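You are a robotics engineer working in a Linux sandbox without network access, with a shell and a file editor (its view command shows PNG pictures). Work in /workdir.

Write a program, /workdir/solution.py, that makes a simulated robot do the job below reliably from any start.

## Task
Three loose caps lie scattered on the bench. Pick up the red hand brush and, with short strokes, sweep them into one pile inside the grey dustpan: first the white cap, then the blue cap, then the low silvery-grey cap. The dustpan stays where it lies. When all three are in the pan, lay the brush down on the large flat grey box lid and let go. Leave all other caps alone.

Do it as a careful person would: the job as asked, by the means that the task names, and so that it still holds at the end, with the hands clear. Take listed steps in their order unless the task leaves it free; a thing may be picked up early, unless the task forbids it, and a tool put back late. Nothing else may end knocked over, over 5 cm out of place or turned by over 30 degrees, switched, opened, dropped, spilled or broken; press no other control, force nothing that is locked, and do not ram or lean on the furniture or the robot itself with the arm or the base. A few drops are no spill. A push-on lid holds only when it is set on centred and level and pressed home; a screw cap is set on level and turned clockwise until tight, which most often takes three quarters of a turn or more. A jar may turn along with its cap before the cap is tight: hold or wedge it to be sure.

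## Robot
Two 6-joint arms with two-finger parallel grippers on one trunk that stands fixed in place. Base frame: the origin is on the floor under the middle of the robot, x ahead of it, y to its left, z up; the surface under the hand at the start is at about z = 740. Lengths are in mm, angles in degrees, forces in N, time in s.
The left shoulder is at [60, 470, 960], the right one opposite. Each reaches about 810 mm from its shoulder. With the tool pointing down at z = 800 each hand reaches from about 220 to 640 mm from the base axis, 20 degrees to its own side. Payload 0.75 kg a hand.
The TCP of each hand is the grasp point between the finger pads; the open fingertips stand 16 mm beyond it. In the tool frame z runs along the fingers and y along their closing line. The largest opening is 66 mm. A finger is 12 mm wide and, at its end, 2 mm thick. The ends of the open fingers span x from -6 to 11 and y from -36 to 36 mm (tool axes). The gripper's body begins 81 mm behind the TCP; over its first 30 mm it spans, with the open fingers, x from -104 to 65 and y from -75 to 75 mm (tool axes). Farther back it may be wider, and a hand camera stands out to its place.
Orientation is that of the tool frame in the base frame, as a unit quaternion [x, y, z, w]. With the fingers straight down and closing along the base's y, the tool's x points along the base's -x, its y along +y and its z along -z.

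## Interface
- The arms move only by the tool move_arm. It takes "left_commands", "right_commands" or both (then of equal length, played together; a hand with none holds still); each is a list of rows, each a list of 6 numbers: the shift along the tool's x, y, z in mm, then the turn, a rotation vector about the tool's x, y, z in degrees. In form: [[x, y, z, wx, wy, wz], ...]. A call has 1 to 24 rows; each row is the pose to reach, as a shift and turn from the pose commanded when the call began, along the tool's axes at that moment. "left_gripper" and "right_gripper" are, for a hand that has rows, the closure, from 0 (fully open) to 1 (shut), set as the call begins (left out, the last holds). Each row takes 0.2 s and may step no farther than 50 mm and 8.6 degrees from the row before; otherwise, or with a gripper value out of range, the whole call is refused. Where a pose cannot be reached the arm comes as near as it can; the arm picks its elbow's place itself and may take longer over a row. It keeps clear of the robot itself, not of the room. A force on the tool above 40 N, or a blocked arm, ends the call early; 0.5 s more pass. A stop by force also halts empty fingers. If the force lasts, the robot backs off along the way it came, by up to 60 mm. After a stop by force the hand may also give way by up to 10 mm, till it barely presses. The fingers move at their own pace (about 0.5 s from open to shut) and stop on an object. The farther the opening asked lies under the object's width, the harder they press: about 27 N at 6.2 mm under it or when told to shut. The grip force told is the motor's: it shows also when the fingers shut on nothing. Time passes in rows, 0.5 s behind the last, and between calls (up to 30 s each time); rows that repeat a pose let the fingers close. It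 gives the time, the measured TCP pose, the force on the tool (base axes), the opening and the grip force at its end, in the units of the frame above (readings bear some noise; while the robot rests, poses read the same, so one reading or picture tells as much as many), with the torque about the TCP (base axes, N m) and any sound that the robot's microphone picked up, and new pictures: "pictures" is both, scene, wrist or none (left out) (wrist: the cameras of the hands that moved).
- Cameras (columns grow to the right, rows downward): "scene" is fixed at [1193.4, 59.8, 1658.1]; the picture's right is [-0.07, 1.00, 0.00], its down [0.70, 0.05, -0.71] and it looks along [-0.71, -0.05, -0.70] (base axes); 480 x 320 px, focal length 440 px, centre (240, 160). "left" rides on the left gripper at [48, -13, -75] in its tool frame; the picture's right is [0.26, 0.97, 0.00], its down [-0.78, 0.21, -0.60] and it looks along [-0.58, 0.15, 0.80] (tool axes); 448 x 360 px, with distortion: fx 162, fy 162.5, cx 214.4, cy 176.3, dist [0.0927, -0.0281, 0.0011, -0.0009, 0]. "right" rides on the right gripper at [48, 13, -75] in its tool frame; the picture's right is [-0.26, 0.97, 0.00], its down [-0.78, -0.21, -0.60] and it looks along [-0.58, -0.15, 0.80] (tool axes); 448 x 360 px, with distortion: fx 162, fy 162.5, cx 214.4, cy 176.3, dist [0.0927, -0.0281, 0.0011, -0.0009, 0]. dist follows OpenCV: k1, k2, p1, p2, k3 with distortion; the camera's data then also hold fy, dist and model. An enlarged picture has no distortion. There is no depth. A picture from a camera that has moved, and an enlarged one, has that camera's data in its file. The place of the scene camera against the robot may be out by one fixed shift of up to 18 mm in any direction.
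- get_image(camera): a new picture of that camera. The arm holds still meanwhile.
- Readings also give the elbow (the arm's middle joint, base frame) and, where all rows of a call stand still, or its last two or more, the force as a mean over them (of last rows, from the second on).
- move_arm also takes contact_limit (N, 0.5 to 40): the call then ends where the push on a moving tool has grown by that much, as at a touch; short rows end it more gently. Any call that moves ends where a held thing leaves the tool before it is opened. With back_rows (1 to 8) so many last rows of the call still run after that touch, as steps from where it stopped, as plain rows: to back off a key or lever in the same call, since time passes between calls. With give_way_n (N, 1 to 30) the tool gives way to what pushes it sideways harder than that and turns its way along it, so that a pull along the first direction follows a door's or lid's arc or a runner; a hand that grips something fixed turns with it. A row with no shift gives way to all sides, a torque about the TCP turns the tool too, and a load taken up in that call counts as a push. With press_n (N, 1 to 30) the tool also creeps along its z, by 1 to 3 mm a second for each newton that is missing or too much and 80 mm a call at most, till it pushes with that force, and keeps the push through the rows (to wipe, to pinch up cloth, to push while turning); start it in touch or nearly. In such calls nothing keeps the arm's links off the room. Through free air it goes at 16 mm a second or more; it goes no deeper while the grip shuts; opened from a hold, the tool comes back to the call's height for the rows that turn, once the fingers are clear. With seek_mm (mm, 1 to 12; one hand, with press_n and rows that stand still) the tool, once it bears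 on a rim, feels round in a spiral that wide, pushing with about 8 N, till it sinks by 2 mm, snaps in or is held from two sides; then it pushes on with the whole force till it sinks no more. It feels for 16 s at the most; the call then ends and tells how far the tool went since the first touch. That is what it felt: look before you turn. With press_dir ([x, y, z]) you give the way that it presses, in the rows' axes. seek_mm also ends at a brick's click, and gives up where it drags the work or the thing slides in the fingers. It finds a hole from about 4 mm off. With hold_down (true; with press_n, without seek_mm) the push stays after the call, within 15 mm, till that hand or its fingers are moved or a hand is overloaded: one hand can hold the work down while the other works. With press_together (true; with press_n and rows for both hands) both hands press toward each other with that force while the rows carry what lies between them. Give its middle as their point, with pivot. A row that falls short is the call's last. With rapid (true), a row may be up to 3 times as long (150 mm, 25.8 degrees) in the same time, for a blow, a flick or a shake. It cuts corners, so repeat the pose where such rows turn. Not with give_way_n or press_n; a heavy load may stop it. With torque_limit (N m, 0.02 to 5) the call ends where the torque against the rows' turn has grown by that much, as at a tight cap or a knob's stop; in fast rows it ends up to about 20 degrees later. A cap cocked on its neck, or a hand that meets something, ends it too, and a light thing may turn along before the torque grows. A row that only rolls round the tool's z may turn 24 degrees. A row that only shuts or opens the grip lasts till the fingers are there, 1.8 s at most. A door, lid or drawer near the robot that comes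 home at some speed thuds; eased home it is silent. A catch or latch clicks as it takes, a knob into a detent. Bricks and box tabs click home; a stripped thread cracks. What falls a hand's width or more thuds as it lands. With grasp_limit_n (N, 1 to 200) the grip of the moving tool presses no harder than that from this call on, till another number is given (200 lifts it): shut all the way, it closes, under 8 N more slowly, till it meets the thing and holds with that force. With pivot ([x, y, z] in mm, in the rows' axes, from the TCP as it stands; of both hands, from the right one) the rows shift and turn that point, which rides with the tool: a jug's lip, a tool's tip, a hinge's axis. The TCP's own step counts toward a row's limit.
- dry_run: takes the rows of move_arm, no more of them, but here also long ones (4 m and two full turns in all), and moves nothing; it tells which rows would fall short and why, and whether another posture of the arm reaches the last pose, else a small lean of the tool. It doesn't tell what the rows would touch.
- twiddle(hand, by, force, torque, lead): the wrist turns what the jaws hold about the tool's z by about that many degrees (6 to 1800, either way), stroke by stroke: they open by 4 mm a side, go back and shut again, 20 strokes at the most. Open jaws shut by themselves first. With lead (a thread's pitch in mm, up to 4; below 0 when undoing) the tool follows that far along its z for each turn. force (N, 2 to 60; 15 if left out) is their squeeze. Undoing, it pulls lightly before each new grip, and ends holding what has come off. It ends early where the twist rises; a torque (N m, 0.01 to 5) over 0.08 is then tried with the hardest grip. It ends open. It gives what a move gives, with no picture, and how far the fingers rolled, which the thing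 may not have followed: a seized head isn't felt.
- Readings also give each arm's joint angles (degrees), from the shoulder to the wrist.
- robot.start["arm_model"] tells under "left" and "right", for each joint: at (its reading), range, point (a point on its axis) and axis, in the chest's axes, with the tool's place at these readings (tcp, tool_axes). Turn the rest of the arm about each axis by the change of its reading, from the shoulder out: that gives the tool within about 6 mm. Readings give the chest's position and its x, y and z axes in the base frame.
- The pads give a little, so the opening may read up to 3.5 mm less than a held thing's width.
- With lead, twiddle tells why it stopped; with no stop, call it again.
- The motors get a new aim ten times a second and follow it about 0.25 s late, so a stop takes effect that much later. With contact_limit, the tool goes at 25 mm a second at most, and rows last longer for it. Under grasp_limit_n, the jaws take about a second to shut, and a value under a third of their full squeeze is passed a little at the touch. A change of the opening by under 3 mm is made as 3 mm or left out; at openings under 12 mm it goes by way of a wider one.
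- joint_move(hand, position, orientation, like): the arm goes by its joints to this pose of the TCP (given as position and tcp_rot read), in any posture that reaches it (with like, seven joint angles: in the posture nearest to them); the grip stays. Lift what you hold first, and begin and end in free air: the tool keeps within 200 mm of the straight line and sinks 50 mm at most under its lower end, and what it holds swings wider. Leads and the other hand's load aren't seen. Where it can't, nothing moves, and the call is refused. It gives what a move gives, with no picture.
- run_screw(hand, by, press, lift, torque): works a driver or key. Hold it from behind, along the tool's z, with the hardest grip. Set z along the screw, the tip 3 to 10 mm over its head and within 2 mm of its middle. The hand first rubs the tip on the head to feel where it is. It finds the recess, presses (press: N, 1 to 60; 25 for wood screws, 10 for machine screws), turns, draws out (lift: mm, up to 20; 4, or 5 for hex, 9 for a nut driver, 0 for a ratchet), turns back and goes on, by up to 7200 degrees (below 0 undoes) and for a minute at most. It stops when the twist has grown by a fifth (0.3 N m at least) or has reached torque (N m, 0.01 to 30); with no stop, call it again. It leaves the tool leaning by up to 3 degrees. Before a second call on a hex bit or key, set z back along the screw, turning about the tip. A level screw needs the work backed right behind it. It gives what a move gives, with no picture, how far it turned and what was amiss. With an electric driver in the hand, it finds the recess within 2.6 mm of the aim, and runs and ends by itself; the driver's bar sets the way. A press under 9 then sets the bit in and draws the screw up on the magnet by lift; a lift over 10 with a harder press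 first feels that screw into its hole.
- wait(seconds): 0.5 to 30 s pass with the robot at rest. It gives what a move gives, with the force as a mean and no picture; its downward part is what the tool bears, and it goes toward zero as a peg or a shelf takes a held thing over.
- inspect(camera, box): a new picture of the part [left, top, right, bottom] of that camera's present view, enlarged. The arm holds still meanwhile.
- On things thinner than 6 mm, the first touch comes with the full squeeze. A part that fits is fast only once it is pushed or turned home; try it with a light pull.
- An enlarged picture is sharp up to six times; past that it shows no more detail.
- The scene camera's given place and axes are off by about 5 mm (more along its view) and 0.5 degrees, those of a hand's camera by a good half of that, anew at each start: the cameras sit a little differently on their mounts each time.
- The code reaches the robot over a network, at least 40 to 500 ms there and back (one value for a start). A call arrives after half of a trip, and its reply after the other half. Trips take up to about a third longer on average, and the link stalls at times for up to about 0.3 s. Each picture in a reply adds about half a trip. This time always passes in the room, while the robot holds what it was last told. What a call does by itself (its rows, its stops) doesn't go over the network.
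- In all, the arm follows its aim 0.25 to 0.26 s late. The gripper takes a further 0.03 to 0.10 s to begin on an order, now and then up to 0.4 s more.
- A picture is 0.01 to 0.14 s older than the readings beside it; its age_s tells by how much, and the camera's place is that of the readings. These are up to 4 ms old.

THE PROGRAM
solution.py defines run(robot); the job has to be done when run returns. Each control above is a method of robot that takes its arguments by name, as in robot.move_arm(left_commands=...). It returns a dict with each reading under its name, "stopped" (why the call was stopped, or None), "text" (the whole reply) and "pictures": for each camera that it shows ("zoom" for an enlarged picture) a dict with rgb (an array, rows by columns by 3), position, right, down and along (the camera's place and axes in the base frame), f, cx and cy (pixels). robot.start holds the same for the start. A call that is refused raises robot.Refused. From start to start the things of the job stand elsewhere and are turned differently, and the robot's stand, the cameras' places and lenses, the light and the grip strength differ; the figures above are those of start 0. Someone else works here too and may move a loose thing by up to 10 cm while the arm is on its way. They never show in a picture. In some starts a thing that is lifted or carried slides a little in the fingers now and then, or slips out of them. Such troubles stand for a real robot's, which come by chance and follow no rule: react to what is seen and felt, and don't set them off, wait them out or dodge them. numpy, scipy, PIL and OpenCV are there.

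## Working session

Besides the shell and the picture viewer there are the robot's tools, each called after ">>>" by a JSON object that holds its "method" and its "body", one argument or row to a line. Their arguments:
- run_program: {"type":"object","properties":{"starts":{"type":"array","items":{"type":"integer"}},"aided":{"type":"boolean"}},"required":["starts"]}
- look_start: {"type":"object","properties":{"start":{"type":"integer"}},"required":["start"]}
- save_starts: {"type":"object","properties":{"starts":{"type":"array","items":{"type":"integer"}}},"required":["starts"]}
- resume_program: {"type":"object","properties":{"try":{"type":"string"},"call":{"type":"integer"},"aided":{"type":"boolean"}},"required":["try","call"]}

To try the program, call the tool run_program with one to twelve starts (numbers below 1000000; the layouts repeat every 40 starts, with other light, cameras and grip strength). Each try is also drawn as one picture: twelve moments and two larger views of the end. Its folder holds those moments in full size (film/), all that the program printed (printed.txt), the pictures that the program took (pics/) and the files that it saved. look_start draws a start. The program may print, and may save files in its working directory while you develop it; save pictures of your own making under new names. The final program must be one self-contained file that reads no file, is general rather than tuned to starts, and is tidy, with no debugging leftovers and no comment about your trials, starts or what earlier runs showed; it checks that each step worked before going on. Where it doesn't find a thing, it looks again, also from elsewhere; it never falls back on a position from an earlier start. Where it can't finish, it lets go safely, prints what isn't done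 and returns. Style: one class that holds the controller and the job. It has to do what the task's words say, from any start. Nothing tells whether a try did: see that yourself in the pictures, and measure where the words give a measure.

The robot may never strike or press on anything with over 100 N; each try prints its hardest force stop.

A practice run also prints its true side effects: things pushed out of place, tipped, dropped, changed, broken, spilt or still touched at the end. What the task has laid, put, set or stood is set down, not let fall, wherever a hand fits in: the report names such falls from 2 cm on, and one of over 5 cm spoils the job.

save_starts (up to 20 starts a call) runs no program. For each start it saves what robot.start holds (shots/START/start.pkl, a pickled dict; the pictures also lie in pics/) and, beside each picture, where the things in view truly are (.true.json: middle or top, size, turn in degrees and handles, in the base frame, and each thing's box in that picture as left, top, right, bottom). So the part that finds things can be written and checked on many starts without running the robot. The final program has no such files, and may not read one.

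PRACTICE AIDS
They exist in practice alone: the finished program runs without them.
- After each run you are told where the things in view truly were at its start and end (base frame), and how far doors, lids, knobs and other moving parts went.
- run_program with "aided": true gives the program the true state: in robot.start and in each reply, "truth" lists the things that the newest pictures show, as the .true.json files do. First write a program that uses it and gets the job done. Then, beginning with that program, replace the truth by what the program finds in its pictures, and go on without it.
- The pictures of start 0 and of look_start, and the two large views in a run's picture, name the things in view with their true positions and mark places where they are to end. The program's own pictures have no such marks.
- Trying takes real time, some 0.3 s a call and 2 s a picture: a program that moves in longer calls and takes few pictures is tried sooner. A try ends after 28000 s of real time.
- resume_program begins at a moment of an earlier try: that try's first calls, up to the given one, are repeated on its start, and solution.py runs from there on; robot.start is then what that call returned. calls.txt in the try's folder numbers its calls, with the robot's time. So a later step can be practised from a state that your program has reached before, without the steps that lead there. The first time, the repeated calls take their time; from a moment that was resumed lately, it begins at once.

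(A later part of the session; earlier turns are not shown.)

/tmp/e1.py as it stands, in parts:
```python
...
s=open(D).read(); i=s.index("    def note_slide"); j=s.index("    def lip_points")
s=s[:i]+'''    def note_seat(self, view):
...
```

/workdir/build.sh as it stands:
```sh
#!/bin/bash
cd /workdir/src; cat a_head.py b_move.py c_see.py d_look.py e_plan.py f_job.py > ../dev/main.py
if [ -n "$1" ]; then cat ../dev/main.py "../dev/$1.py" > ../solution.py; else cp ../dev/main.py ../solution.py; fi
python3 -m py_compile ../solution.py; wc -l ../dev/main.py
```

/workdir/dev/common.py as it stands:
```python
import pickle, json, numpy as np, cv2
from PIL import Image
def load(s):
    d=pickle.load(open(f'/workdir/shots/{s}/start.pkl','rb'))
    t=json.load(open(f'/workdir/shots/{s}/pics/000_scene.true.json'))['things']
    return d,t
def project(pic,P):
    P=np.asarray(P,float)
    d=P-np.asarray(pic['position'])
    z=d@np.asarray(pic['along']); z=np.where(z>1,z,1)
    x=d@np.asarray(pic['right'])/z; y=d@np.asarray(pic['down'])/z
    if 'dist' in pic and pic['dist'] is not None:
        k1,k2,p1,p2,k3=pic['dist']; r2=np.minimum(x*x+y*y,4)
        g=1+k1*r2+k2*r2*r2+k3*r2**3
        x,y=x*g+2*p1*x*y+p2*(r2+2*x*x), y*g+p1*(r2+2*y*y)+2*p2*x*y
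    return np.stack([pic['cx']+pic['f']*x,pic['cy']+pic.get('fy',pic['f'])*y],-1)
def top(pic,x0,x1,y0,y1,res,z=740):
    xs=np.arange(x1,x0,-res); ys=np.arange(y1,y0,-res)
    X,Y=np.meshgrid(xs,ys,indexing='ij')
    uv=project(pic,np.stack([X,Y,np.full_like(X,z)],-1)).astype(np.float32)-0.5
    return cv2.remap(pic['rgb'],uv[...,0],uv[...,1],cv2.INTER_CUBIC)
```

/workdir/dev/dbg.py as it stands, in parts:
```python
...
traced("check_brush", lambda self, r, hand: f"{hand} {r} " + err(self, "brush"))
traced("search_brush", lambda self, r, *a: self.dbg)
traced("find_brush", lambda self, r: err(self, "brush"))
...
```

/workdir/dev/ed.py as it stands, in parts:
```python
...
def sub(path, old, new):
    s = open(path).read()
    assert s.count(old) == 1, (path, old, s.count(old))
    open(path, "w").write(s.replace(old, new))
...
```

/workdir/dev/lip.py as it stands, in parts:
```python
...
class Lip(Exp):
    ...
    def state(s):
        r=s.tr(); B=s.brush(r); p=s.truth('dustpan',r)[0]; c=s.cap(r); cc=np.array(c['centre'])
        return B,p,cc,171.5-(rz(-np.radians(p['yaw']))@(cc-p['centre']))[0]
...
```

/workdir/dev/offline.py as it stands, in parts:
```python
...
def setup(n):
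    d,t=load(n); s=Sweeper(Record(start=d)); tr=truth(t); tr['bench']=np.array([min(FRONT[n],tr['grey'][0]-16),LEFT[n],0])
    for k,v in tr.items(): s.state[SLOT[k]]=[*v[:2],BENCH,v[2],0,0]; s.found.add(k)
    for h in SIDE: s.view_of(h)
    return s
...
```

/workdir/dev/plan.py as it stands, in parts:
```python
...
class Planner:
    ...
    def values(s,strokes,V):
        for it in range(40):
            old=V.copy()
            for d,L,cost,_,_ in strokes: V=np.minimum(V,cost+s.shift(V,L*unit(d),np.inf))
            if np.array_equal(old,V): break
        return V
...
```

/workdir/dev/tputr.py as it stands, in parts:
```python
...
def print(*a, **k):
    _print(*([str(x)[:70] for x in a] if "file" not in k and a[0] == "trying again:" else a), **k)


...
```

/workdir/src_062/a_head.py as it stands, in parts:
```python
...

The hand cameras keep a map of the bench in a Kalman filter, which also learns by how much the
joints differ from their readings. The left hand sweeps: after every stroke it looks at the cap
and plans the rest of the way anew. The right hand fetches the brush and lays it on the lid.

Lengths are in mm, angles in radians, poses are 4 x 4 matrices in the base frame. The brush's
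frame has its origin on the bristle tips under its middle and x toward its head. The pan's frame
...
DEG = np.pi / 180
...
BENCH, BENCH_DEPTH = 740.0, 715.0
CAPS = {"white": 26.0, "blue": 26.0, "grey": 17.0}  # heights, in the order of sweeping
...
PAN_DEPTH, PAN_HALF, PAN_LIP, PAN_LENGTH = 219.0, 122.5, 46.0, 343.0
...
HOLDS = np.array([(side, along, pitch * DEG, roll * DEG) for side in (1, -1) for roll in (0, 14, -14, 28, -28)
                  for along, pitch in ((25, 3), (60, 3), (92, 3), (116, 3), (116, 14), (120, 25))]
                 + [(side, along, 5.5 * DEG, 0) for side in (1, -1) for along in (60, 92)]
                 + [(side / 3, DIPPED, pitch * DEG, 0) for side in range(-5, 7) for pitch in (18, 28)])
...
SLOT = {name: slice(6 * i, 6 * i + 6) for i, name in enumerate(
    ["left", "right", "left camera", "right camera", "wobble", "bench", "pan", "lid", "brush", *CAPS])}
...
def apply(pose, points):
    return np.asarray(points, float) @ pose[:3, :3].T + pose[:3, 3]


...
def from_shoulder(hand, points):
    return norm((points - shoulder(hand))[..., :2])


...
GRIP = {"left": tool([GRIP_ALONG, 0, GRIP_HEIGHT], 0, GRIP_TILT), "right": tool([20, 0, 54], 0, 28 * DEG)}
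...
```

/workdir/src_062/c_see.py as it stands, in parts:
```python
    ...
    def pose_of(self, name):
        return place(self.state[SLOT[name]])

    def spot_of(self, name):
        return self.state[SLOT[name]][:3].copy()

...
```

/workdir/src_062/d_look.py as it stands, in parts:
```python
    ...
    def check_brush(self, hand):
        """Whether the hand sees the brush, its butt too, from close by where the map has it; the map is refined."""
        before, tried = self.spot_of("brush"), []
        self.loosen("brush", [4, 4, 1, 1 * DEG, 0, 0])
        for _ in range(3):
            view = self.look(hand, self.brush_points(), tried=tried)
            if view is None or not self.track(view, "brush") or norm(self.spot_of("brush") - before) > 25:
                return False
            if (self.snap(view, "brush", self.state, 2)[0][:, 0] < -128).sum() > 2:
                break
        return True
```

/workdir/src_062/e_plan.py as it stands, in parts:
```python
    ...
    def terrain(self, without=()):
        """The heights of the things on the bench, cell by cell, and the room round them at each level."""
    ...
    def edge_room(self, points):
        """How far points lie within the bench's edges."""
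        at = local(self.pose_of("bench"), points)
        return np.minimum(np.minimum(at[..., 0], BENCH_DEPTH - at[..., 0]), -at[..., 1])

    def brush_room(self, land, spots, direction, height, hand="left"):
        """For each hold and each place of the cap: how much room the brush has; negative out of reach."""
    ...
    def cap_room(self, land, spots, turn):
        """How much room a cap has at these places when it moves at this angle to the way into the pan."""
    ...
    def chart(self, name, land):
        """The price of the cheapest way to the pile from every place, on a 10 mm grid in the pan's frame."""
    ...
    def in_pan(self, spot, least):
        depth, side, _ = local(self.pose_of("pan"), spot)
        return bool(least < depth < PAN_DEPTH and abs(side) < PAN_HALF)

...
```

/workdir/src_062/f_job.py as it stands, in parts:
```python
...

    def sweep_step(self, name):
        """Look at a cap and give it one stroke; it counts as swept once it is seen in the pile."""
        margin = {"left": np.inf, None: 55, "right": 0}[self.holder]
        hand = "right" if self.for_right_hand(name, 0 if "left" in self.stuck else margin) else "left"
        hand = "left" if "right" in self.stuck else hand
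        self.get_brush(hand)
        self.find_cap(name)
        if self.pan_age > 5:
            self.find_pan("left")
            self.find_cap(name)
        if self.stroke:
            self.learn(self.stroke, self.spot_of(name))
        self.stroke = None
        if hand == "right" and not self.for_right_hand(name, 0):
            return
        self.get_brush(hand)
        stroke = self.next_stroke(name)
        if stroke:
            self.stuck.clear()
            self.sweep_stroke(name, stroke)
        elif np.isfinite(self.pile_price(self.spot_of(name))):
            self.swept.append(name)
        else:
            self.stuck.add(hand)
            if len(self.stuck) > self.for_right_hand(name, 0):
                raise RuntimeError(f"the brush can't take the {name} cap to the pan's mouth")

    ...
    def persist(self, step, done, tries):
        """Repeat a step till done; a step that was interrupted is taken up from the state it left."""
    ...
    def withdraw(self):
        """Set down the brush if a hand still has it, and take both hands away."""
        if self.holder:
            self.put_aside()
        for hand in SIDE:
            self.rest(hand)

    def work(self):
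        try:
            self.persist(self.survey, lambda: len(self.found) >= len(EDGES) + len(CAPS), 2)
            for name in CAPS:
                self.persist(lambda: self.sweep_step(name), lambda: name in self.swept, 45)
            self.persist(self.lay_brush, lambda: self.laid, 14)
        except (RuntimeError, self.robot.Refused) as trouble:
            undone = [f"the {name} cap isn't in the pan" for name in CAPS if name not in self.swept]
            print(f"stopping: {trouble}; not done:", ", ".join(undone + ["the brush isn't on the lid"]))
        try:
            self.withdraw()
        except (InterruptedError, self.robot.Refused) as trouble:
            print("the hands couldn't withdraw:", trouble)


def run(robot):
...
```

```bash
cd /workdir; cat src/c_see.py
```

```text
    # ---------------------------------------------------------------- the map

    def known(self, name):
        return name in self.found

    def pose_of(self, name):
        return place(self.state[SLOT[name]])

    def spot_of(self, name):
        return self.state[SLOT[name]][:3].copy()

    def reset(self, name, value, spread):
        """Set an entry of the state anew, independent of all that was learnt."""
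        slot = SLOT[name]
        self.state[slot] = value
        self.cov[slot, :], self.cov[:, slot] = 0, 0
        self.cov[slot, slot] = np.diag(np.square(spread))

    def loosen(self, name, spread):
        self.cov[SLOT[name], SLOT[name]] += np.diag(np.square(spread))

    def guess(self, name, value):
        """Put a thing on the map at a rough place."""
        height, tilt = (3, 1.5 * DEG) if name == "brush" else (0.5, 0)
        self.reset(name, value, [60, 60, height, 0 if name in CAPS else 0.3, tilt, 0])

    def view_of(self, hand):
        """The newest picture of a hand's camera, prepared for measuring."""
        picture = self.reply["pictures"][hand]
        colour = np.log(cv2.GaussianBlur(picture["rgb"].astype(np.float32), (0, 0), 0.7) + 15)
        red = np.clip((colour[..., 0] - colour[..., 1:].max(-1) - 0.1) / 0.6, 0, 1)
        joints = inverse(hand, self.reading(hand))
        camera = frame(picture["position"], np.column_stack([picture[k] for k in ("right", "down", "along")]))
        lens = Record(focal=np.array([picture["f"], picture.get("fy", picture["f"])]),
                      centre=np.array([picture["cx"], picture["cy"]]) - 0.5, dist=picture.get("dist", np.zeros(5)),
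                      mount=np.linalg.inv(forward(hand, joints)) @ camera,
                      free={held: free_mask(hand, held, red.shape, picture["cx"]) for held in (False, True)})
        self.lens[hand] = lens
        return Record(hand=hand, lens=lens, joints=joints + FLEX * gravity(hand, joints), colour=colour, red=red,
                      grey=colour.mean(-1), free=lens.free[self.holder == hand])

    @staticmethod
    def camera(view, state):
        """Where the camera truly was, by this state."""
        joints = view.joints + state[SLOT[view.hand]] + state[SLOT["wobble"]]
        return forward(view.hand, joints) @ view.lens.mount @ place(state[SLOT[view.hand + " camera"]])

    def plan_view(self, view, image, points):
        """A picture's values at a grid of points, and where they are in free view."""
        pixels = project(view.lens, self.camera(view, self.state), points)
        return sample(image, pixels), sample(view.free, pixels)

    def solve(self, view, name, points, pixels, normals, sigma, start):
        """Fit the state so that a thing's points lie on these pixels, along the normals.

        Returns the state, its covariance, the misses in pixels and how surprising the fit is.
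        """
        def misses(state):
            seen = project(view.lens, self.camera(view, state), apply(place(state[SLOT[name]]), points))
            return ((seen - pixels) * normals).sum(-1)

        active = [i for key in (view.hand, view.hand + " camera", "wobble", name)
                  for i in range(SLOT[key].start, SLOT[key].stop) if self.cov[i, i] > 0]
        state, slope = start, np.zeros((len(points), len(start)))
        for step in range(6):
            miss = misses(state)
            if step % 3 == 0:
                for i in active:
                    slope[:, i] = (misses(state + 1e-4 * (np.arange(len(state)) == i)) - miss) / 1e-4
            noise = sigma ** 2 * (1 + (miss / (3.0 if step < 2 else 1.0)) ** 2 * (name not in CAPS))
            spread = slope @ self.cov @ slope.T
            total = spread + np.diag(noise)
            pull = np.linalg.solve(total, slope @ (state - self.state) - miss)
            state = self.state + self.cov @ slope.T @ pull
        shared = slope @ self.cov
        return state, self.cov - shared.T @ np.linalg.solve(total, shared), misses(state), pull @ spread @ pull

    def accept(self, name, state, cov):
        self.state, self.cov = state, (cov + cov.T) / 2
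        self.reset("wobble", 0, WOBBLE_SPREAD)
        self.found.add(name)

    # ---------------------------------------------------------------- things with straight edges

    def match(self, view, name, value, span, turns, most):
        """The best places of a thing's outline within span of value, as states with their scores."""
        step, pose = 4.0, place(value)
        eye = self.camera(view, self.state)[:3, 3]
        near = len(turns) < 30
        outlines = []
        for turn in turns:
            pose = place(value + [0, 0, 0, turn, 0, 0])
            points, _, dark = edge_samples(name, local(pose, eye if near else value[:3] + [0, 0, 600]))
            if name == "pan" and not near:
                points, dark = points[points[:, 0] <= PAN_LIP], dark[points[:, 0] <= PAN_LIP]
            outlines.append((apply(pose, points), dark @ pose[:3, :3].T))
        level = outlines[0][0][:, 2].mean()
        if near:
            outlines = [(eye + (p - eye) * (level - eye[2]) / (p[:, 2:] - eye[2]), d) for p, d in outlines]
        every = np.concatenate([p[:, :2] for p, _ in outlines])
        low, count = every.min(0) - span, (2 * np.asarray(span) / step).astype(int) + 1
        image, free = self.plan_view(view, view.red if name == "brush" else view.grey,
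                                     grid(low, every.max(0) + span + 3 * step, step, level))
        gx, gy = np.gradient(cv2.GaussianBlur(image, (0, 0), 1.0))
        scale = free / (np.hypot(gx, gy) + (0.008 if name == "lid" else 0.025))
        gx, gy, toll = gx * scale, gy * scale, np.float32(0.3) * free
        scores = np.zeros((len(turns), *count), np.float32)
        for score, (points, dark) in zip(scores, outlines):
            fields = {}
            for (i, j), (dx, dy) in zip(np.rint((points[:, :2] - span - low) / step).astype(int), dark[:, :2].tolist()):
                if (dx, dy) not in fields:
                    fields[dx, dy] = -(gx * dx + gy * dy) / max(np.hypot(dx, dy), 0.1) - toll
                score += fields[dx, dy][i:i + count[0], j:j + count[1]]
        shifts = (np.moveaxis(np.indices(count), 0, -1) * step - span)
        if near:
            scores -= 1.5 * np.log1p((norm(shifts) / 10) ** 2 + (np.array(turns)[:, None, None] / (4 * DEG)) ** 2)
        best = scores.max(0)
        return [(value + [*shifts[i, j], 0, turns[scores[:, i, j].argmax()], 0, 0], best[i, j])
                for i, j in peaks(best, -np.inf, 5, most)]

    def snap(self, view, name, state, span):
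        """For each visible edge point of a thing, the nearby edge in the picture."""
        camera, pose = self.camera(view, state), place(state[SLOT[name]])
        points, along, dark = edge_samples(name, local(pose, camera[:3, 3]))
        pixels, ahead, aside = (project(view.lens, camera, apply(pose, points + by)) for by in (0, along, dark))
        normals = (ahead - pixels)[:, ::-1] * [1, -1] / np.maximum(norm(ahead - pixels), 1e-9)[:, None]
        normals *= np.sign(((aside - pixels) * normals).sum(-1))[:, None]
        offsets = np.arange(-span - 1, span + 1.1, 0.25)
        profile = sample(view.red if name == "brush" else view.grey,
                         pixels[:, None] + offsets[:, None] * normals[:, None])
        drop, offsets = profile[:, :-8] - profile[:, 8:], offsets[4:-4]
        best = (drop * np.exp(-0.5 * (offsets / span) ** 2)).argmax(1)
        visible = (sample(view.free, pixels[None])[0] > 0) & (norm(apply(pose, points) - camera[:3, 3]) < 800)
        least = {"brush": 0.2, "lid": 0.025}.get(name, 0.07)
        good = visible & (drop[np.arange(len(best)), best] > least) & (abs(offsets[best]) < span)
        return points[good], (pixels + offsets[best, None] * normals)[good], normals[good], visible.sum()

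    def fit(self, view, name, value):
        """Pull a thing's outline from value onto the picture's edges; the map stays as it is."""
        state = self.state.copy()
        state[SLOT[name]] = value
        for span in (14, 7, 3, 2) if name == "brush" else (5, 3, 2):
            points, pixels, normals, visible = self.snap(view, name, state, span)
            if len(points) < 10:
                return Record(score=-np.inf, sure=False, visible=visible)
            state, cov, miss, surprise = self.solve(view, name, points, pixels, normals, 1.5, state)
        hits = int((abs(miss) < 1).sum())
        return Record(state=state, cov=cov, surprise=surprise, visible=visible, score=hits - 0.7 * (visible - hits),
                      sure=hits >= max(14, 0.55 * visible))

    def try_anew(self, view, name, value):
        """Like fit, but as if the thing had never been seen."""
        kept = self.state.copy(), self.cov.copy()
        self.guess(name, value)
        result = self.fit(view, name, value)
        self.state, self.cov = kept
        return result

    def track(self, view, name):
        """Update a known thing from a view: True if seen, False if missing, None if out of view."""
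        value = self.state[SLOT[name]].copy()
        expected = self.snap(view, name, self.state, 2)[3]
        if expected < 14:
            return None
        span, turns = (40, 2) if name == "bench" else (110, 7)
        (value, _), = self.match(view, name, value, (span, span), np.arange(-turns, turns + 1) * 3 * DEG, 1)
        result = self.fit(view, name, value)
        if name != "bench" and (not result.sure or result.surprise > 25):
            result = self.try_anew(view, name, value)
            result.sure &= result.score > 18
        if not result.sure or result.surprise > 25:
            return False if expected > 25 else None
        self.accept(name, result.state, result.cov)
        return True

    def search(self, views, name, middle, span, turns, z=BENCH, pitch=0.0, roll=0.0):
        """Look for a thing anywhere in a region of these views and put it on the map."""
        rough = [(score, view, value) for view in views
                 for value, score in self.match(view, name, np.array([*middle, z, 0, pitch, roll]), span, turns, 2)]
        results = []
        for _, view, value in sorted(rough, key=lambda found: -found[0])[:4]:
            starts = [value]
            if name == "pan":
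                starts.append(value + [*(PAN_LIP * way(value[3])), np.pi, 0, 0])
            for start in starts:
                (start, _), = self.match(view, name, start, (24, 24), np.arange(-2, 3) * 2 * DEG, 1)
                results.append((self.try_anew(view, name, start), view))
        best, first = max(results, key=lambda found: found[0].score)
        if not best.sure or best.score < 15:
            return False
        self.accept(name, best.state, best.cov)
        for view in views:
            if view is not first:
                self.track(view, name)
        return True

    def search_brush(self, views, middle, span, z=BENCH):
        """Search for the brush in each way that it can rest, and keep the one that all views bear out best."""
        before, outcomes = (self.state, self.cov), []
        for height, pitch, roll in RESTS:
            self.state, self.cov = (part.copy() for part in before)
            if self.search(views, "brush", middle, span, ALL_ROUND, z + height, pitch, roll):
                support = [self.brush_support(view) for view in views]
                outcomes.append((sum(support) + 5 * (roll == 0), self.state, self.cov))
        self.dbg = [(round(o[0]), round(o[1][SLOT["brush"]][5] / DEG)) for o in outcomes]
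        _, self.state, self.cov = max(outcomes, key=lambda outcome: outcome[0], default=(0, *before))
        return bool(outcomes)

    def brush_support(self, view):
        """How well a view agrees with the map's brush: in its outline, and in where the yellow bristles are."""
        points, _, _, visible = self.snap(view, "brush", self.state, 2)
        brush, support = self.pose_of("brush"), 1.7 * len(points) - 0.7 * visible
        eye = local(brush, self.camera(view, self.state)[:3, 3])
        if visible > 20 and eye[2] < abs(eye[1]):
            colour, free = self.plan_view(view, view.colour, apply(brush, grid((10, -8), (110, 9), 4, 22)))
            yellow = colour[..., 1] - colour[..., 2] - np.median(view.colour[:110, :, 1] - view.colour[:110, :, 2])
            support += 15 * free.mean() * np.sign(np.median(yellow) - 0.13)
        return support

    # ---------------------------------------------------------------- caps

    def rings(self, view, low, high):
        """What looks like a cap in a region: its rim's middle, and how blue and how white it is."""
        def response(z):
            return ring_response(*self.plan_view(view, view.colour, grid(low, high, 2.0, z)), 2.0)

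        foot = response(BENCH + 2)
        scores = {height: 0.6 * response(BENCH + height + 1) + 0.4 * foot for height in set(CAPS.values())}
        circle = np.array([way(a) for a in np.arange(0, 360, 15) * DEG])
        camera, found = self.camera(view, self.state), []
        eye = camera[:3, 3]
        for i, j in peaks(np.maximum(*scores.values()), 0.42, 18, 6):
            around = np.s_[max(i - 4, 0):i + 5, max(j - 4, 0):j + 5]
            rims, fits = {}, {}
            for height, score in scores.items():
                fits[height] = score[around].max()
                weight = np.maximum(score[around] - 0.8 * fits[height], 1e-9)
                cells = grid(low, high, 2.0, BENCH + height + 1)[around]
                rims[height] = (cells * weight[..., None]).sum((0, 1)) / weight.sum()
            rim = rims[max(fits, key=fits.get)]
            colour, free = self.plan_view(view, view.colour, rim + np.array([12, 20, 25, 55])[:, None, None] * circle)
            if free[2].mean() < 0.8 or norm(rim - eye) > 700 or self.edge_room(rim) < 0:
                continue
            around = np.percentile(colour[3], 65, axis=0)
            tint = np.median(colour[:2], (0, 1)) - around
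            if tint[2] - tint[0] > -0.2:
                pixels = {height: project(view.lens, camera, rims[height]) for height in rims}
                found.append(Record(view=view, spot=rim, rims=rims, pixels=pixels, score=max(fits.values()),
                                    blue=tint[2] - tint[0], light=np.percentile(colour[:3].mean(-1), 20) - around.mean()))
        return found
```

```bash
cd /workdir; cat dev/lay.py; OMP_NUM_THREADS=1 python3 dev/lay.py 10 31 33
```

```text
from offline import *
from PIL import Image, ImageDraw
def draw(s, n, S=0.42, extra=None):
    W, H = int(1250*S), int(900*S); im = Image.new("RGB", (W, H), "white"); d = ImageDraw.Draw(im)
    P = lambda p: ((p[1] + 550) * S, (p[0]) * S)
    b = s.spot_of("bench")
    d.polygon([P((b[0], -550)), P((b[0], b[1])), P((b[0]+715, b[1])), P((b[0]+715, -550))], fill=(225,225,225))
    d.polygon([P((0,-550)),P((0,600)),P((175,600)),P((175,-550))], fill=(120,120,120))
    def box(pose, x0,x1,y0,y1,c): d.polygon([P(p) for p in apply(pose, [(x0,y0,0),(x1,y0,0),(x1,y1,0),(x0,y1,0)])], fill=c, outline="black")
    box(s.pose_of("lid"), -159,159,-119,119,(190,190,200)); pan=s.pose_of("pan")
    box(pan,0,219,-122,122,(170,170,170)); box(pan,0,46,-122,122,(90,90,90)); box(pan,219,343,-12,12,(170,170,170))
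    box(s.pose_of("brush"),-142,142,-11,11,"red"); box(s.pose_of("brush"),-28,142,-18,18,"red")
    for k,c in zip(CAPS,("white","blue","grey")):
        x,y=P(s.spot_of(k)); d.ellipse([x-29*S,y-29*S,x+29*S,y+29*S],fill=c,outline="black")
    for h in SIDE:
        x,y=P(shoulder(h))
        for r in (590,850): d.ellipse([x-r*S,y-r*S,x+r*S,y+r*S],outline="green" if h=="left" else "orange")
    d.text((5,5),str(n),fill="yellow")
    if extra: extra(d,P)
    return im
if __name__=="__main__":
    ns=[int(a) for a in sys.argv[1:]]; ims=[draw(setup(n),n) for n in ns]; w,h=ims[0].size
    o=Image.new("RGB",(3*w,h*((len(ns)+2)//3)),"white")
    for i,im in enumerate(ims): o.paste(im,(i%3*w,i//3*h))
    o.save("/workdir/pics/z.png")
    for n in ns:
        s=setup(n); print(n,"pan",s.state[SLOT["pan"]][[0,1]],round(wrap(s.state[SLOT["pan"]][3])/DEG),"bench",s.spot_of("bench")[:2],*[s.spot_of(k)[:2] for k in CAPS])
10 pan [728.3 466. ] -121 bench [226. 480.] [593.  33.] [450.  10.] [345. 107.]
31 pan [611.7 435.8] -102 bench [178. 444.] [ 636. -111.] [400. -40.] [225.  39.]
33 pan [633.9 548.8] -95 bench [230. 556.] [615.  75.] [430.  73.] [397. 164.]
```

View /workdir/pics/z.png

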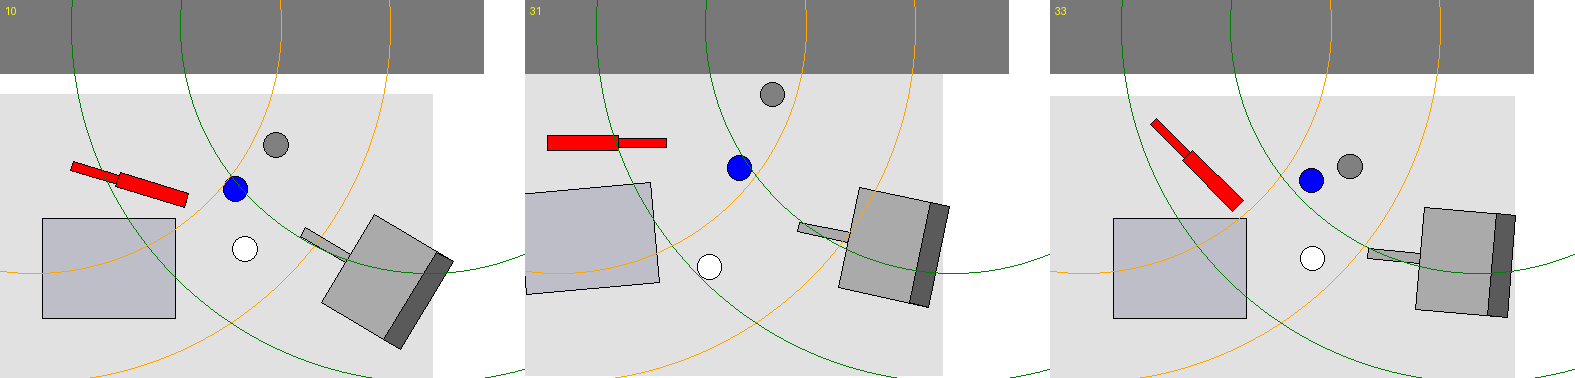

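```bash
cd /workdir/dev; cat offline2.py offline.py; OMP_NUM_THREADS=1 timeout 500 python3 offline2.py 10v
```

```text
from offline import *
def simulate(n,noise=3,show=False):
    s=setup(n); rng=np.random.default_rng(n); o=[f'{n:2d}']; t=time.time(); s.seats=[(0,0)]; count={"left":0,"right":0}
    def get(hand): s.holder=hand; s.grip=GRIP[hand]
    def do(name,st):
        L=st.length
        if st.mounts: L=st.gap+FLICK_TO/np.cos(st.direction-s.state[SLOT['pan']][3]) if st.gap<LIP_GAP+10 else st.gap-LIP_GAP
        if show: print(s.holder,name,s.spot_of(name)[:2],local(s.pose_of('pan'),s.spot_of(name))[:2],'dir %d turn %d L %d'%(wrap(st.direction)/DEG,wrap(st.direction-s.state[SLOT['pan']][3])/DEG,L),(st.hold/[1,1,DEG,DEG]).round(1),st.mounts,round(st.price,1))
        s.state[SLOT[name]][:3]+=L*way(st.direction)+np.r_[rng.normal(0,noise,2),0]; count[s.holder]+=1; s.stroke=st
    s.get_brush=get; s.find_cap=lambda n:None; s.sweep_stroke=do
    for name in CAPS:
        count.update(left=0,right=0)
        try: s.persist(lambda:s.sweep_step(name),lambda:name in s.swept,45)
        except RuntimeError as e: o.append(f'{name} FAIL after {count}'); break
        o.append(f'{count["right"] or " "} {count["left"]:2d} {local(s.pose_of("pan"),s.spot_of(name))[:2].round()}')
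    print(" | ".join(o),f'{time.time()-t:.0f}s',flush=True)
if __name__=='__main__':
    for n in sys.argv[1:]: simulate(int(n.strip('v')),show='v' in n)
import sys,time,pickle; sys.path.insert(0,'/workdir/dev')
from main import *
from common import load
from plantest import LEFT,FRONT
np.set_printoptions(precision=1,suppress=True,linewidth=200)
def truth(tr):
    g=lambda k:[t for t in tr if t['name']==k]; o={}
    r=sorted(g('ribbed cap'),key=lambda c:-c['centre'][0])+g('short-shot cap')
    for n,c in zip(CAPS,r): o[n]=np.array([*c['centre'][:2],0])
    p=g('dustpan')[0]; a=p['yaw']*DEG; o['pan']=np.array([*(p['centre'][:2]+171.5*way(a)[:2]),a+np.pi])
    for n,k in(('lid','packing box lid'),('brush','hand brush')): p=g(k)[0]; o[n]=np.array([*p['centre'][:2],p['yaw']*DEG])
    return o
def setup(n):
    d,t=load(n); s=Sweeper(Record(start=d)); tr=truth(t); tr['bench']=np.array([min(FRONT[n],tr['grey'][0]-16),LEFT[n],0])
    for k,v in tr.items(): s.state[SLOT[k]]=[*v[:2],BENCH,v[2],0,0]; s.found.add(k)
    for h in SIDE: s.view_of(h)
    return s
def simulate(n,noise=3,show=False):
    s=setup(n); rng=np.random.default_rng(n); o=f'{n:2d}'; t=time.time()
    for name in CAPS:
        k=0; first=None
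        try:
            while k<40:
                st=s.next_stroke(name)
                if st is None: break
                if first is None: first=st.price
                L=st.length
                if st.mounts: L=st.gap+FLICK_TO/np.cos(st.direction-s.state[SLOT['pan']][3]) if st.gap<LIP_GAP+10 else st.gap-LIP_GAP
                if show: print(name,s.spot_of(name)[:2],local(s.pose_of('pan'),s.spot_of(name))[:2],'turn %d L %d'%(wrap(st.direction-s.state[SLOT['pan']][3])/DEG,L),st.hold/[1,1,DEG,DEG],st.mounts,round(st.price,1))
                s.state[SLOT[name]][:3]+=L*way(st.direction)+np.r_[rng.normal(0,noise,2),0]; k+=1
        except RuntimeError as e: o+=f' | {name} FAIL after {k}'; break
        s.swept.append(name); o+=f' | {k:2d} ({first:3.0f}) {local(s.pose_of("pan"),s.spot_of(name))[:2].round()}'
    print(o,f'{time.time()-t:.0f}s',flush=True)
if __name__=='__main__':
    for n in sys.argv[1:]: simulate(int(n.strip('v')),show='v' in n)
10 | white FAIL after {'left': 0, 'right': 0} 5s
```

```bash
cd /workdir/dev; cat > l10.py <<'E'
from offline import *
n=int(sys.argv[1]); s=setup(n); s.holder='left'; s.grip=GRIP['left']
land=s.terrain(['white']); r=s.chart('white',land); pan=s.pose_of('pan')
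print('pan frame values; rows depth, cols side')
js=range(95+0,95+22)
print('     ',' '.join(f'{(j-95)*10:4d}' for j in js))
for i in range(95-12,95+14):
    w=apply(pan,[((i-95)*10,(j-95)*10,0) for j in js]); cr=s.cap_room(land,w*[1,1,0]+[0,0,BENCH],0)
    print(f'{(i-95)*10:5d}',' '.join((f'{r.values[i,j]:4.0f}' if r.values[i,j]<900 else ('   x' if c>0 else '   .')) for j,c in zip(js,cr)))
for loc in ((40,165),(0,160),(-30,140),(-40,110),(-40,90)):
    w=apply(pan,[(*loc,0)]); print(loc,w[0,:2],'dist',from_shoulder('left',w),'edge',s.edge_room(w))
    for turn in range(-180,180,30):
        room=s.brush_room(land,w,s.state[SLOT['pan']][3]+turn*DEG,26)[:,0]; h=room.argmax()
        print('   ',turn,round(float(room[h]),1),(HOLDS[h]/[1,1,DEG,DEG]).round(1),end=';')
    print()
E
OMP_NUM_THREADS=1 python3 l10.py 10
```

```text
pan frame values; rows depth, cols side
         0   10   20   30   40   50   60   70   80   90  100  110  120  130  140  150  160  170  180  190  200  210
 -120    .    .    .    .    .    .    .    .    .    .    .    .    .    .    .    .    .    .    .    .    .    .
 -110    .    .    .    .    .    .    .    .    .    .    .    .    .    .    .    .    .    .    .    .    .    .
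 -100    .    .    .    .    .    .    .    .    .    .    .    .    .    .    .    .    x    x    .    .    .    .
  -90    .    .    .    .    .    .    .    .    .    .    .    .    .    .    x    x    x    x    x    .    .    .
  -80    .    .    .    .    .    .    .    .    .    .    .    .    .    x    x    x    x    x    x    x    .    .
  -70    .    .    .    .    .    .    .    .    .    .    .    x    x    x    x    x    x    x    x    x    .    .
  -60    .    .    .    .    .    .    .    .    .   33    x    x    x    x    x    x    x    x    x    x    x    .
  -50    .    .    .    .    .    .    .    .   26   29   41    x    x    x    x    x    x    x    x    x    x    .
  -40    .    .    .    .    .    .   12   12   22   27   29    x    x    x    x    x    x    x    x    x    x    x
  -30    .    .    .    .    9   10   10   11   18   27   30   44    x    x    x    x    x    x    x    x    x    x
  -20    .    .    .    6    7    5    6    8   15   18    .    .    .    .    .    x    x    x    x    x    x    x
  -10    .    5    6    6    4    4    5    6   12    .    .    .    .    .    .    x    x    x    x    x    x    x
    0    5    5    3    3    4    5    5    7   12    .    .    .    .    .    .    .    x    x    x    x    x    x
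   10    3    3    3    3    4    4    5    7   11    .    .    .    .    .    .    .    x    x    x    x    x    x
   20    2    2    3    3    3    4    5    6   11    .    .    .    .    .    .    .    x    x    x    x    x    x
   30    2    2    3    3    3    4    4    6   11    .    .    .    .    .    .    .    x    x    x    x    x    x
   40    2    2    3    3    3    3    5    7   12    .    .    .    .    .    .    .    x    x    x    x    x    x
   50    2    2    3    3    3    4    6    9   12    .    .    .    .    .    .    .    x    x    x    x    x    x
   60    2    2    3    2    3    4    5    9   11    .    .    .    .    .    .    .    x    x    x    x    x    x
   70    2    2    2    2    3    4    5    9   11    .    .    .    .    .    .    .    x    x    x    x    x    x
   80    2    2    2    2    3    4    6    8   11    .    .    .    .    .    .    .    x    x    x    x    x    x
   90    1    2    2    2    3    4    7    8   10    .    .    .    .    .    .    .    x    x    x    x    x    x
  100    1    2    2    2    3    4    6    8   10    .    .    .    .    .    .    .    x    x    x    x    x    x
  110    1    1    2    2    3    4    6    9   11    .    .    .    .    .    .    .    x    x    x    x    x    x
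  120    1    1    2    2    3    5    7    9   12    .    .    .    .    .    .    .    x    x    x    x    x    x
  130    1    1    1    2    3    4    6    8   12    .    .    .    .    .    .    .    x    x    x    x    x    x
(40, 165) [849.2 346.7] dist [798.7] edge [91.8]
    -180 -1.0 [ 1. 92.  3. 28.];    -150 -1.0 [-1. 25.  3.  0.];    -120 0.0 [  1. 116.  14. -28.];    -90 -1.0 [ -0.3 128.   18.    0. ];    -60 -1.0 [  0. 128.  18.   0.];    -30 -1.0 [  0.3 128.   18.    0. ];    0 -1.0 [ 1. 25.  3.  0.];    30 -1.0 [ 1. 25.  3.  0.];    60 -1.0 [ 1. 25.  3.  0.];    90 -1.0 [  1.7 128.   18.    0. ];    120 -1.0 [ -1.7 128.   18.    0. ];    150 -1.0 [ -1.7 128.   18.    0. ];
(0, 160) [865.5 383.6] dist [810.1] edge [75.5]
    -180 -1.0 [  1. 116.   3.  28.];    -150 -1.0 [-1. 25.  3.  0.];    -120 -0.0 [  1.  92.   3. -28.];    -90 -1.0 [ -0.3 128.   18.    0. ];    -60 -1.0 [  0. 128.  18.   0.];    -30 -1.0 [  0.3 128.   18.    0. ];    0 -0.0 [ -1.  92.   3. -14.];    30 8.7 [ -1. 116.   3. -14.];    60 -1.0 [ 1. 25.  3.  0.];    90 -1.0 [  1.7 128.   18.    0. ];    120 -1.0 [ -1.7 128.   18.    0. ];    150 -1.0 [ -1.7 128.   18.    0. ];
(-30, 140) [863.8 419.6] dist [805.4] edge [60.4]
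    -180 -1.0 [ 1. 92.  3. 28.];    -150 -1.0 [-1. 25.  3.  0.];    -120 -0.0 [  1.3 128.   18.    0. ];    -90 -0.0 [  1.7 128.   18.    0. ];    -60 -0.0 [  2. 128.  18.   0.];    -30 -0.0 [ -1.7 128.   18.    0. ];    0 -0.0 [ -1.  92.   3. -14.];    30 28.3 [ -1. 116.   3.   0.];    60 26.2 [ -1. 116.  14.  28.];    90 8.0 [ -1. 116.  14.  28.];    120 -1.0 [ -1.7 128.   18.    0. ];    150 -1.0 [ -1.7 128.   18.    0. ];
(-40, 110) [843.2 443.6] dist [783.7] edge [36.4]
    -180 3.4 [  0.7 128.   18.    0. ];    -150 3.4 [  1. 128.  18.   0.];    -120 -0.0 [  1. 120.  25. -28.];    -90 0.0 [  1.7 128.   18.    0. ];    -60 0.0 [  2. 128.  18.   0.];    -30 0.0 [ -1.7 128.   18.    0. ];    0 26.9 [ -1. 116.   3. -28.];    30 68.2 [ -1. 116.   3. -14.];    60 57.2 [ -1. 116.  14.  28.];    90 43.2 [ -1. 120.  25.  28.];    120 3.4 [  0. 128.  18.   0.];    150 8.2 [  1. 120.  25.  28.];
(-40, 90) [826.1 453.9] dist [766.2] edge [26.1]
    -180 34.0 [  0.7 128.   18.    0. ];    -150 34.0 [  1. 128.  18.   0.];    -120 34.0 [  1.3 128.   18.    0. ];    -90 34.0 [  1.7 128.   18.    0. ];    -60 34.0 [  2. 128.  18.   0.];    -30 34.0 [ -1.7 128.   18.    0. ];    0 34.0 [ -1.3 128.   18.    0. ];    30 65.7 [ -1. 116.   3.   0.];    60 74.6 [ -1. 120.  25.  28.];    90 63.7 [ -1. 120.  25.  28.];    120 34.0 [  0. 128.  18.   0.];    150 34.0 [  0.3 128.   18.    0. ];
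```

```bash
cd /workdir; cat dev/ed.py; cat > /tmp/e1.py <<'E'
import sys; sys.path.insert(0,'/workdir/dev')
from ed import *
sub(C,'''        self.dbg = [(round(o[0]), round(o[1][SLOT["brush"]][5] / DEG)) for o in outcomes]
''','')
sub(A,'''The hand cameras keep a map of the bench in a Kalman filter, which also learns by how much the
joints differ from their readings. The left hand sweeps: after every stroke it looks at the cap
and plans the rest of the way anew. The right hand fetches the brush and lays it on the lid.
''','''The hand cameras keep a map of the bench in a Kalman filter, which also learns by how much the
joints differ from their readings. The left hand sweeps: after every stroke it looks at the cap
and plans the rest of the way anew, round the pan if its mouth faces away. The right hand fetches
the brush, brushes far caps within the left hand's reach, and lays the brush on the lid.
''')
sub(F,'''    def sweep_step(self, name):
        """Look at a cap and give it one stroke; it counts as swept once it is seen in the pile."""
''','''    def sweep_step(self):
        """Look at the next cap and give it one stroke; it counts as swept while it is seen in the pile."""
        name = next(name for name in CAPS if name not in self.swept)
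''')
sub(F,'''            self.swept.append(name)
        else:''','''            self.swept = [cap for cap in self.swept if self.in_pan(self.spot_of(cap), PAN_LIP)] + [name]
        else:''')
sub(F,'''            for name in CAPS:
                self.persist(lambda: self.sweep_step(name), lambda: name in self.swept, 45)
''','''            for count in range(len(CAPS)):
                self.persist(self.sweep_step, lambda: len(self.swept) > count, 45)
''')
sub(F,'''        except (RuntimeError, self.robot.Refused) as trouble:
            undone''','''        except (RuntimeError, ValueError, self.robot.Refused) as trouble:
            undone''')
sub(F,'''        try:
            self.withdraw()
        except (InterruptedError, self.robot.Refused) as trouble:
            print("the hands couldn't withdraw:", trouble)
''','''        for _ in range(3):
            try:
                return self.withdraw()
            except (InterruptedError, self.robot.Refused) as trouble:
                print("the hands haven't withdrawn yet:", trouble)
''')
E
python3 /tmp/e1.py
sed -i 's|traced("search_brush", lambda self, r, \*a: self.dbg)|traced("search_brush", lambda self, r, *a: f"{r} " + err(self, "brush"))|' dev/dbg.py
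sed -i 's|try: s.persist(lambda:s.sweep_step(name),lambda:name in s.swept,45)|try: s.persist(s.sweep_step,lambda:name in s.swept,45)|' dev/offline2.py
./build.sh dbg; cd dev; (OMP_NUM_THREADS=1 timeout 550 python3 offline2.py 5 0 1 2 3 6 7 8 9 11 12 13 > /tmp/o1.txt & OMP_NUM_THREADS=1 timeout 550 python3 offline2.py 14 15 16 17 18 19 20 21 22 23 24 25 26 > /tmp/o2.txt; wait); cat /tmp/o1.txt /tmp/o2.txt
```

```text
A, B, C, D, E, F = ("/workdir/src/%s.py" % n for n in "a_head b_move c_see d_look e_plan f_job".split())
def sub(path, old, new):
    s = open(path).read()
    assert s.count(old) == 1, (path, old, s.count(old))
    open(path, "w").write(s.replace(old, new))
def cut(path, first, last, new):
    """Replace from the start of `first` up to (not including) `last`."""
    s = open(path).read(); i = s.index(first); j = s.index(last, i + 1) if last else len(s)
    assert s.count(first) == 1, first
    open(path, "w").write(s[:i] + new + s[j:])
1701 ../dev/main.py
 5 | 1  9 [140.  -5.] |    6 [ 88. -20.] |    8 [88. 47.] 28s
 0 |    6 [146.   4.] |    4 [103.  -3.] |    4 [84. 42.] 14s
 1 |   11 [145.  -3.] |    9 [108. -32.] |    7 [94. 27.] 22s
 2 |    8 [146.  -2.] |    7 [112. -57.] |    6 [87. -9.] 18s
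 3 |    8 [142.   4.] |    4 [109. -34.] |    5 [88. 18.] 16s
 6 |    5 [137. -19.] |    6 [106. -61.] |    9 [ 89. -10.] 18s
 7 |    9 [149.  14.] |    6 [115.  57.] |    9 [86. 15.] 20s
 8 |    5 [148.   8.] |    3 [109.  -9.] |    4 [88. 44.] 14s
 9 |   10 [139.   7.] |    5 [112. -49.] |    7 [ 91. -12.] 20s
11 |    5 [139. -10.] |    5 [94.  5.] |    8 [ 87. -40.] 17s
12 |    6 [145.   3.] |    4 [112. -44.] |    4 [86. -4.] 14s
13 |   11 [143.  18.] |    8 [105.  51.] |    9 [91. -8.] 23s
14 |    9 [140.   0.] |    6 [111. -43.] |    6 [81. -3.] 26s
15 |   12 [143.  -4.] |    9 [105. -53.] |    6 [ 79. -14.] 21s
16 |    8 [146.   5.] |    5 [106. -33.] |    6 [89. 20.] 16s
17 |   15 [144. -20.] |    8 [100. -32.] |    7 [85. 17.] 22s
18 |    8 [144.  12.] |   13 [102.  47.] |   11 [88.  9.] 24s
19 |    9 [143.  -1.] |    6 [ 98. -41.] |    5 [77.  6.] 17s
20 |    5 [146.   6.] |    3 [102.  42.] |    6 [86. -5.] 14s
21 |    9 [150.   6.] |    8 [104. -21.] |    6 [87. 26.] 20s
22 |    8 [146.  -6.] |    5 [106. -43.] |    5 [86.  7.] 17s
23 |    9 [145.  -4.] |    7 [ 98. -27.] |    8 [82. 18.] 20s
24 | 2  8 [141.  -5.] |    8 [111. -41.] |    7 [75. -5.] 20s
25 |    8 [141.   4.] |    6 [101. -37.] |    5 [90. 22.] 17s
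26 |    9 [149.  -4.] |    8 [108. -36.] |    8 [95. 14.] 20s
```

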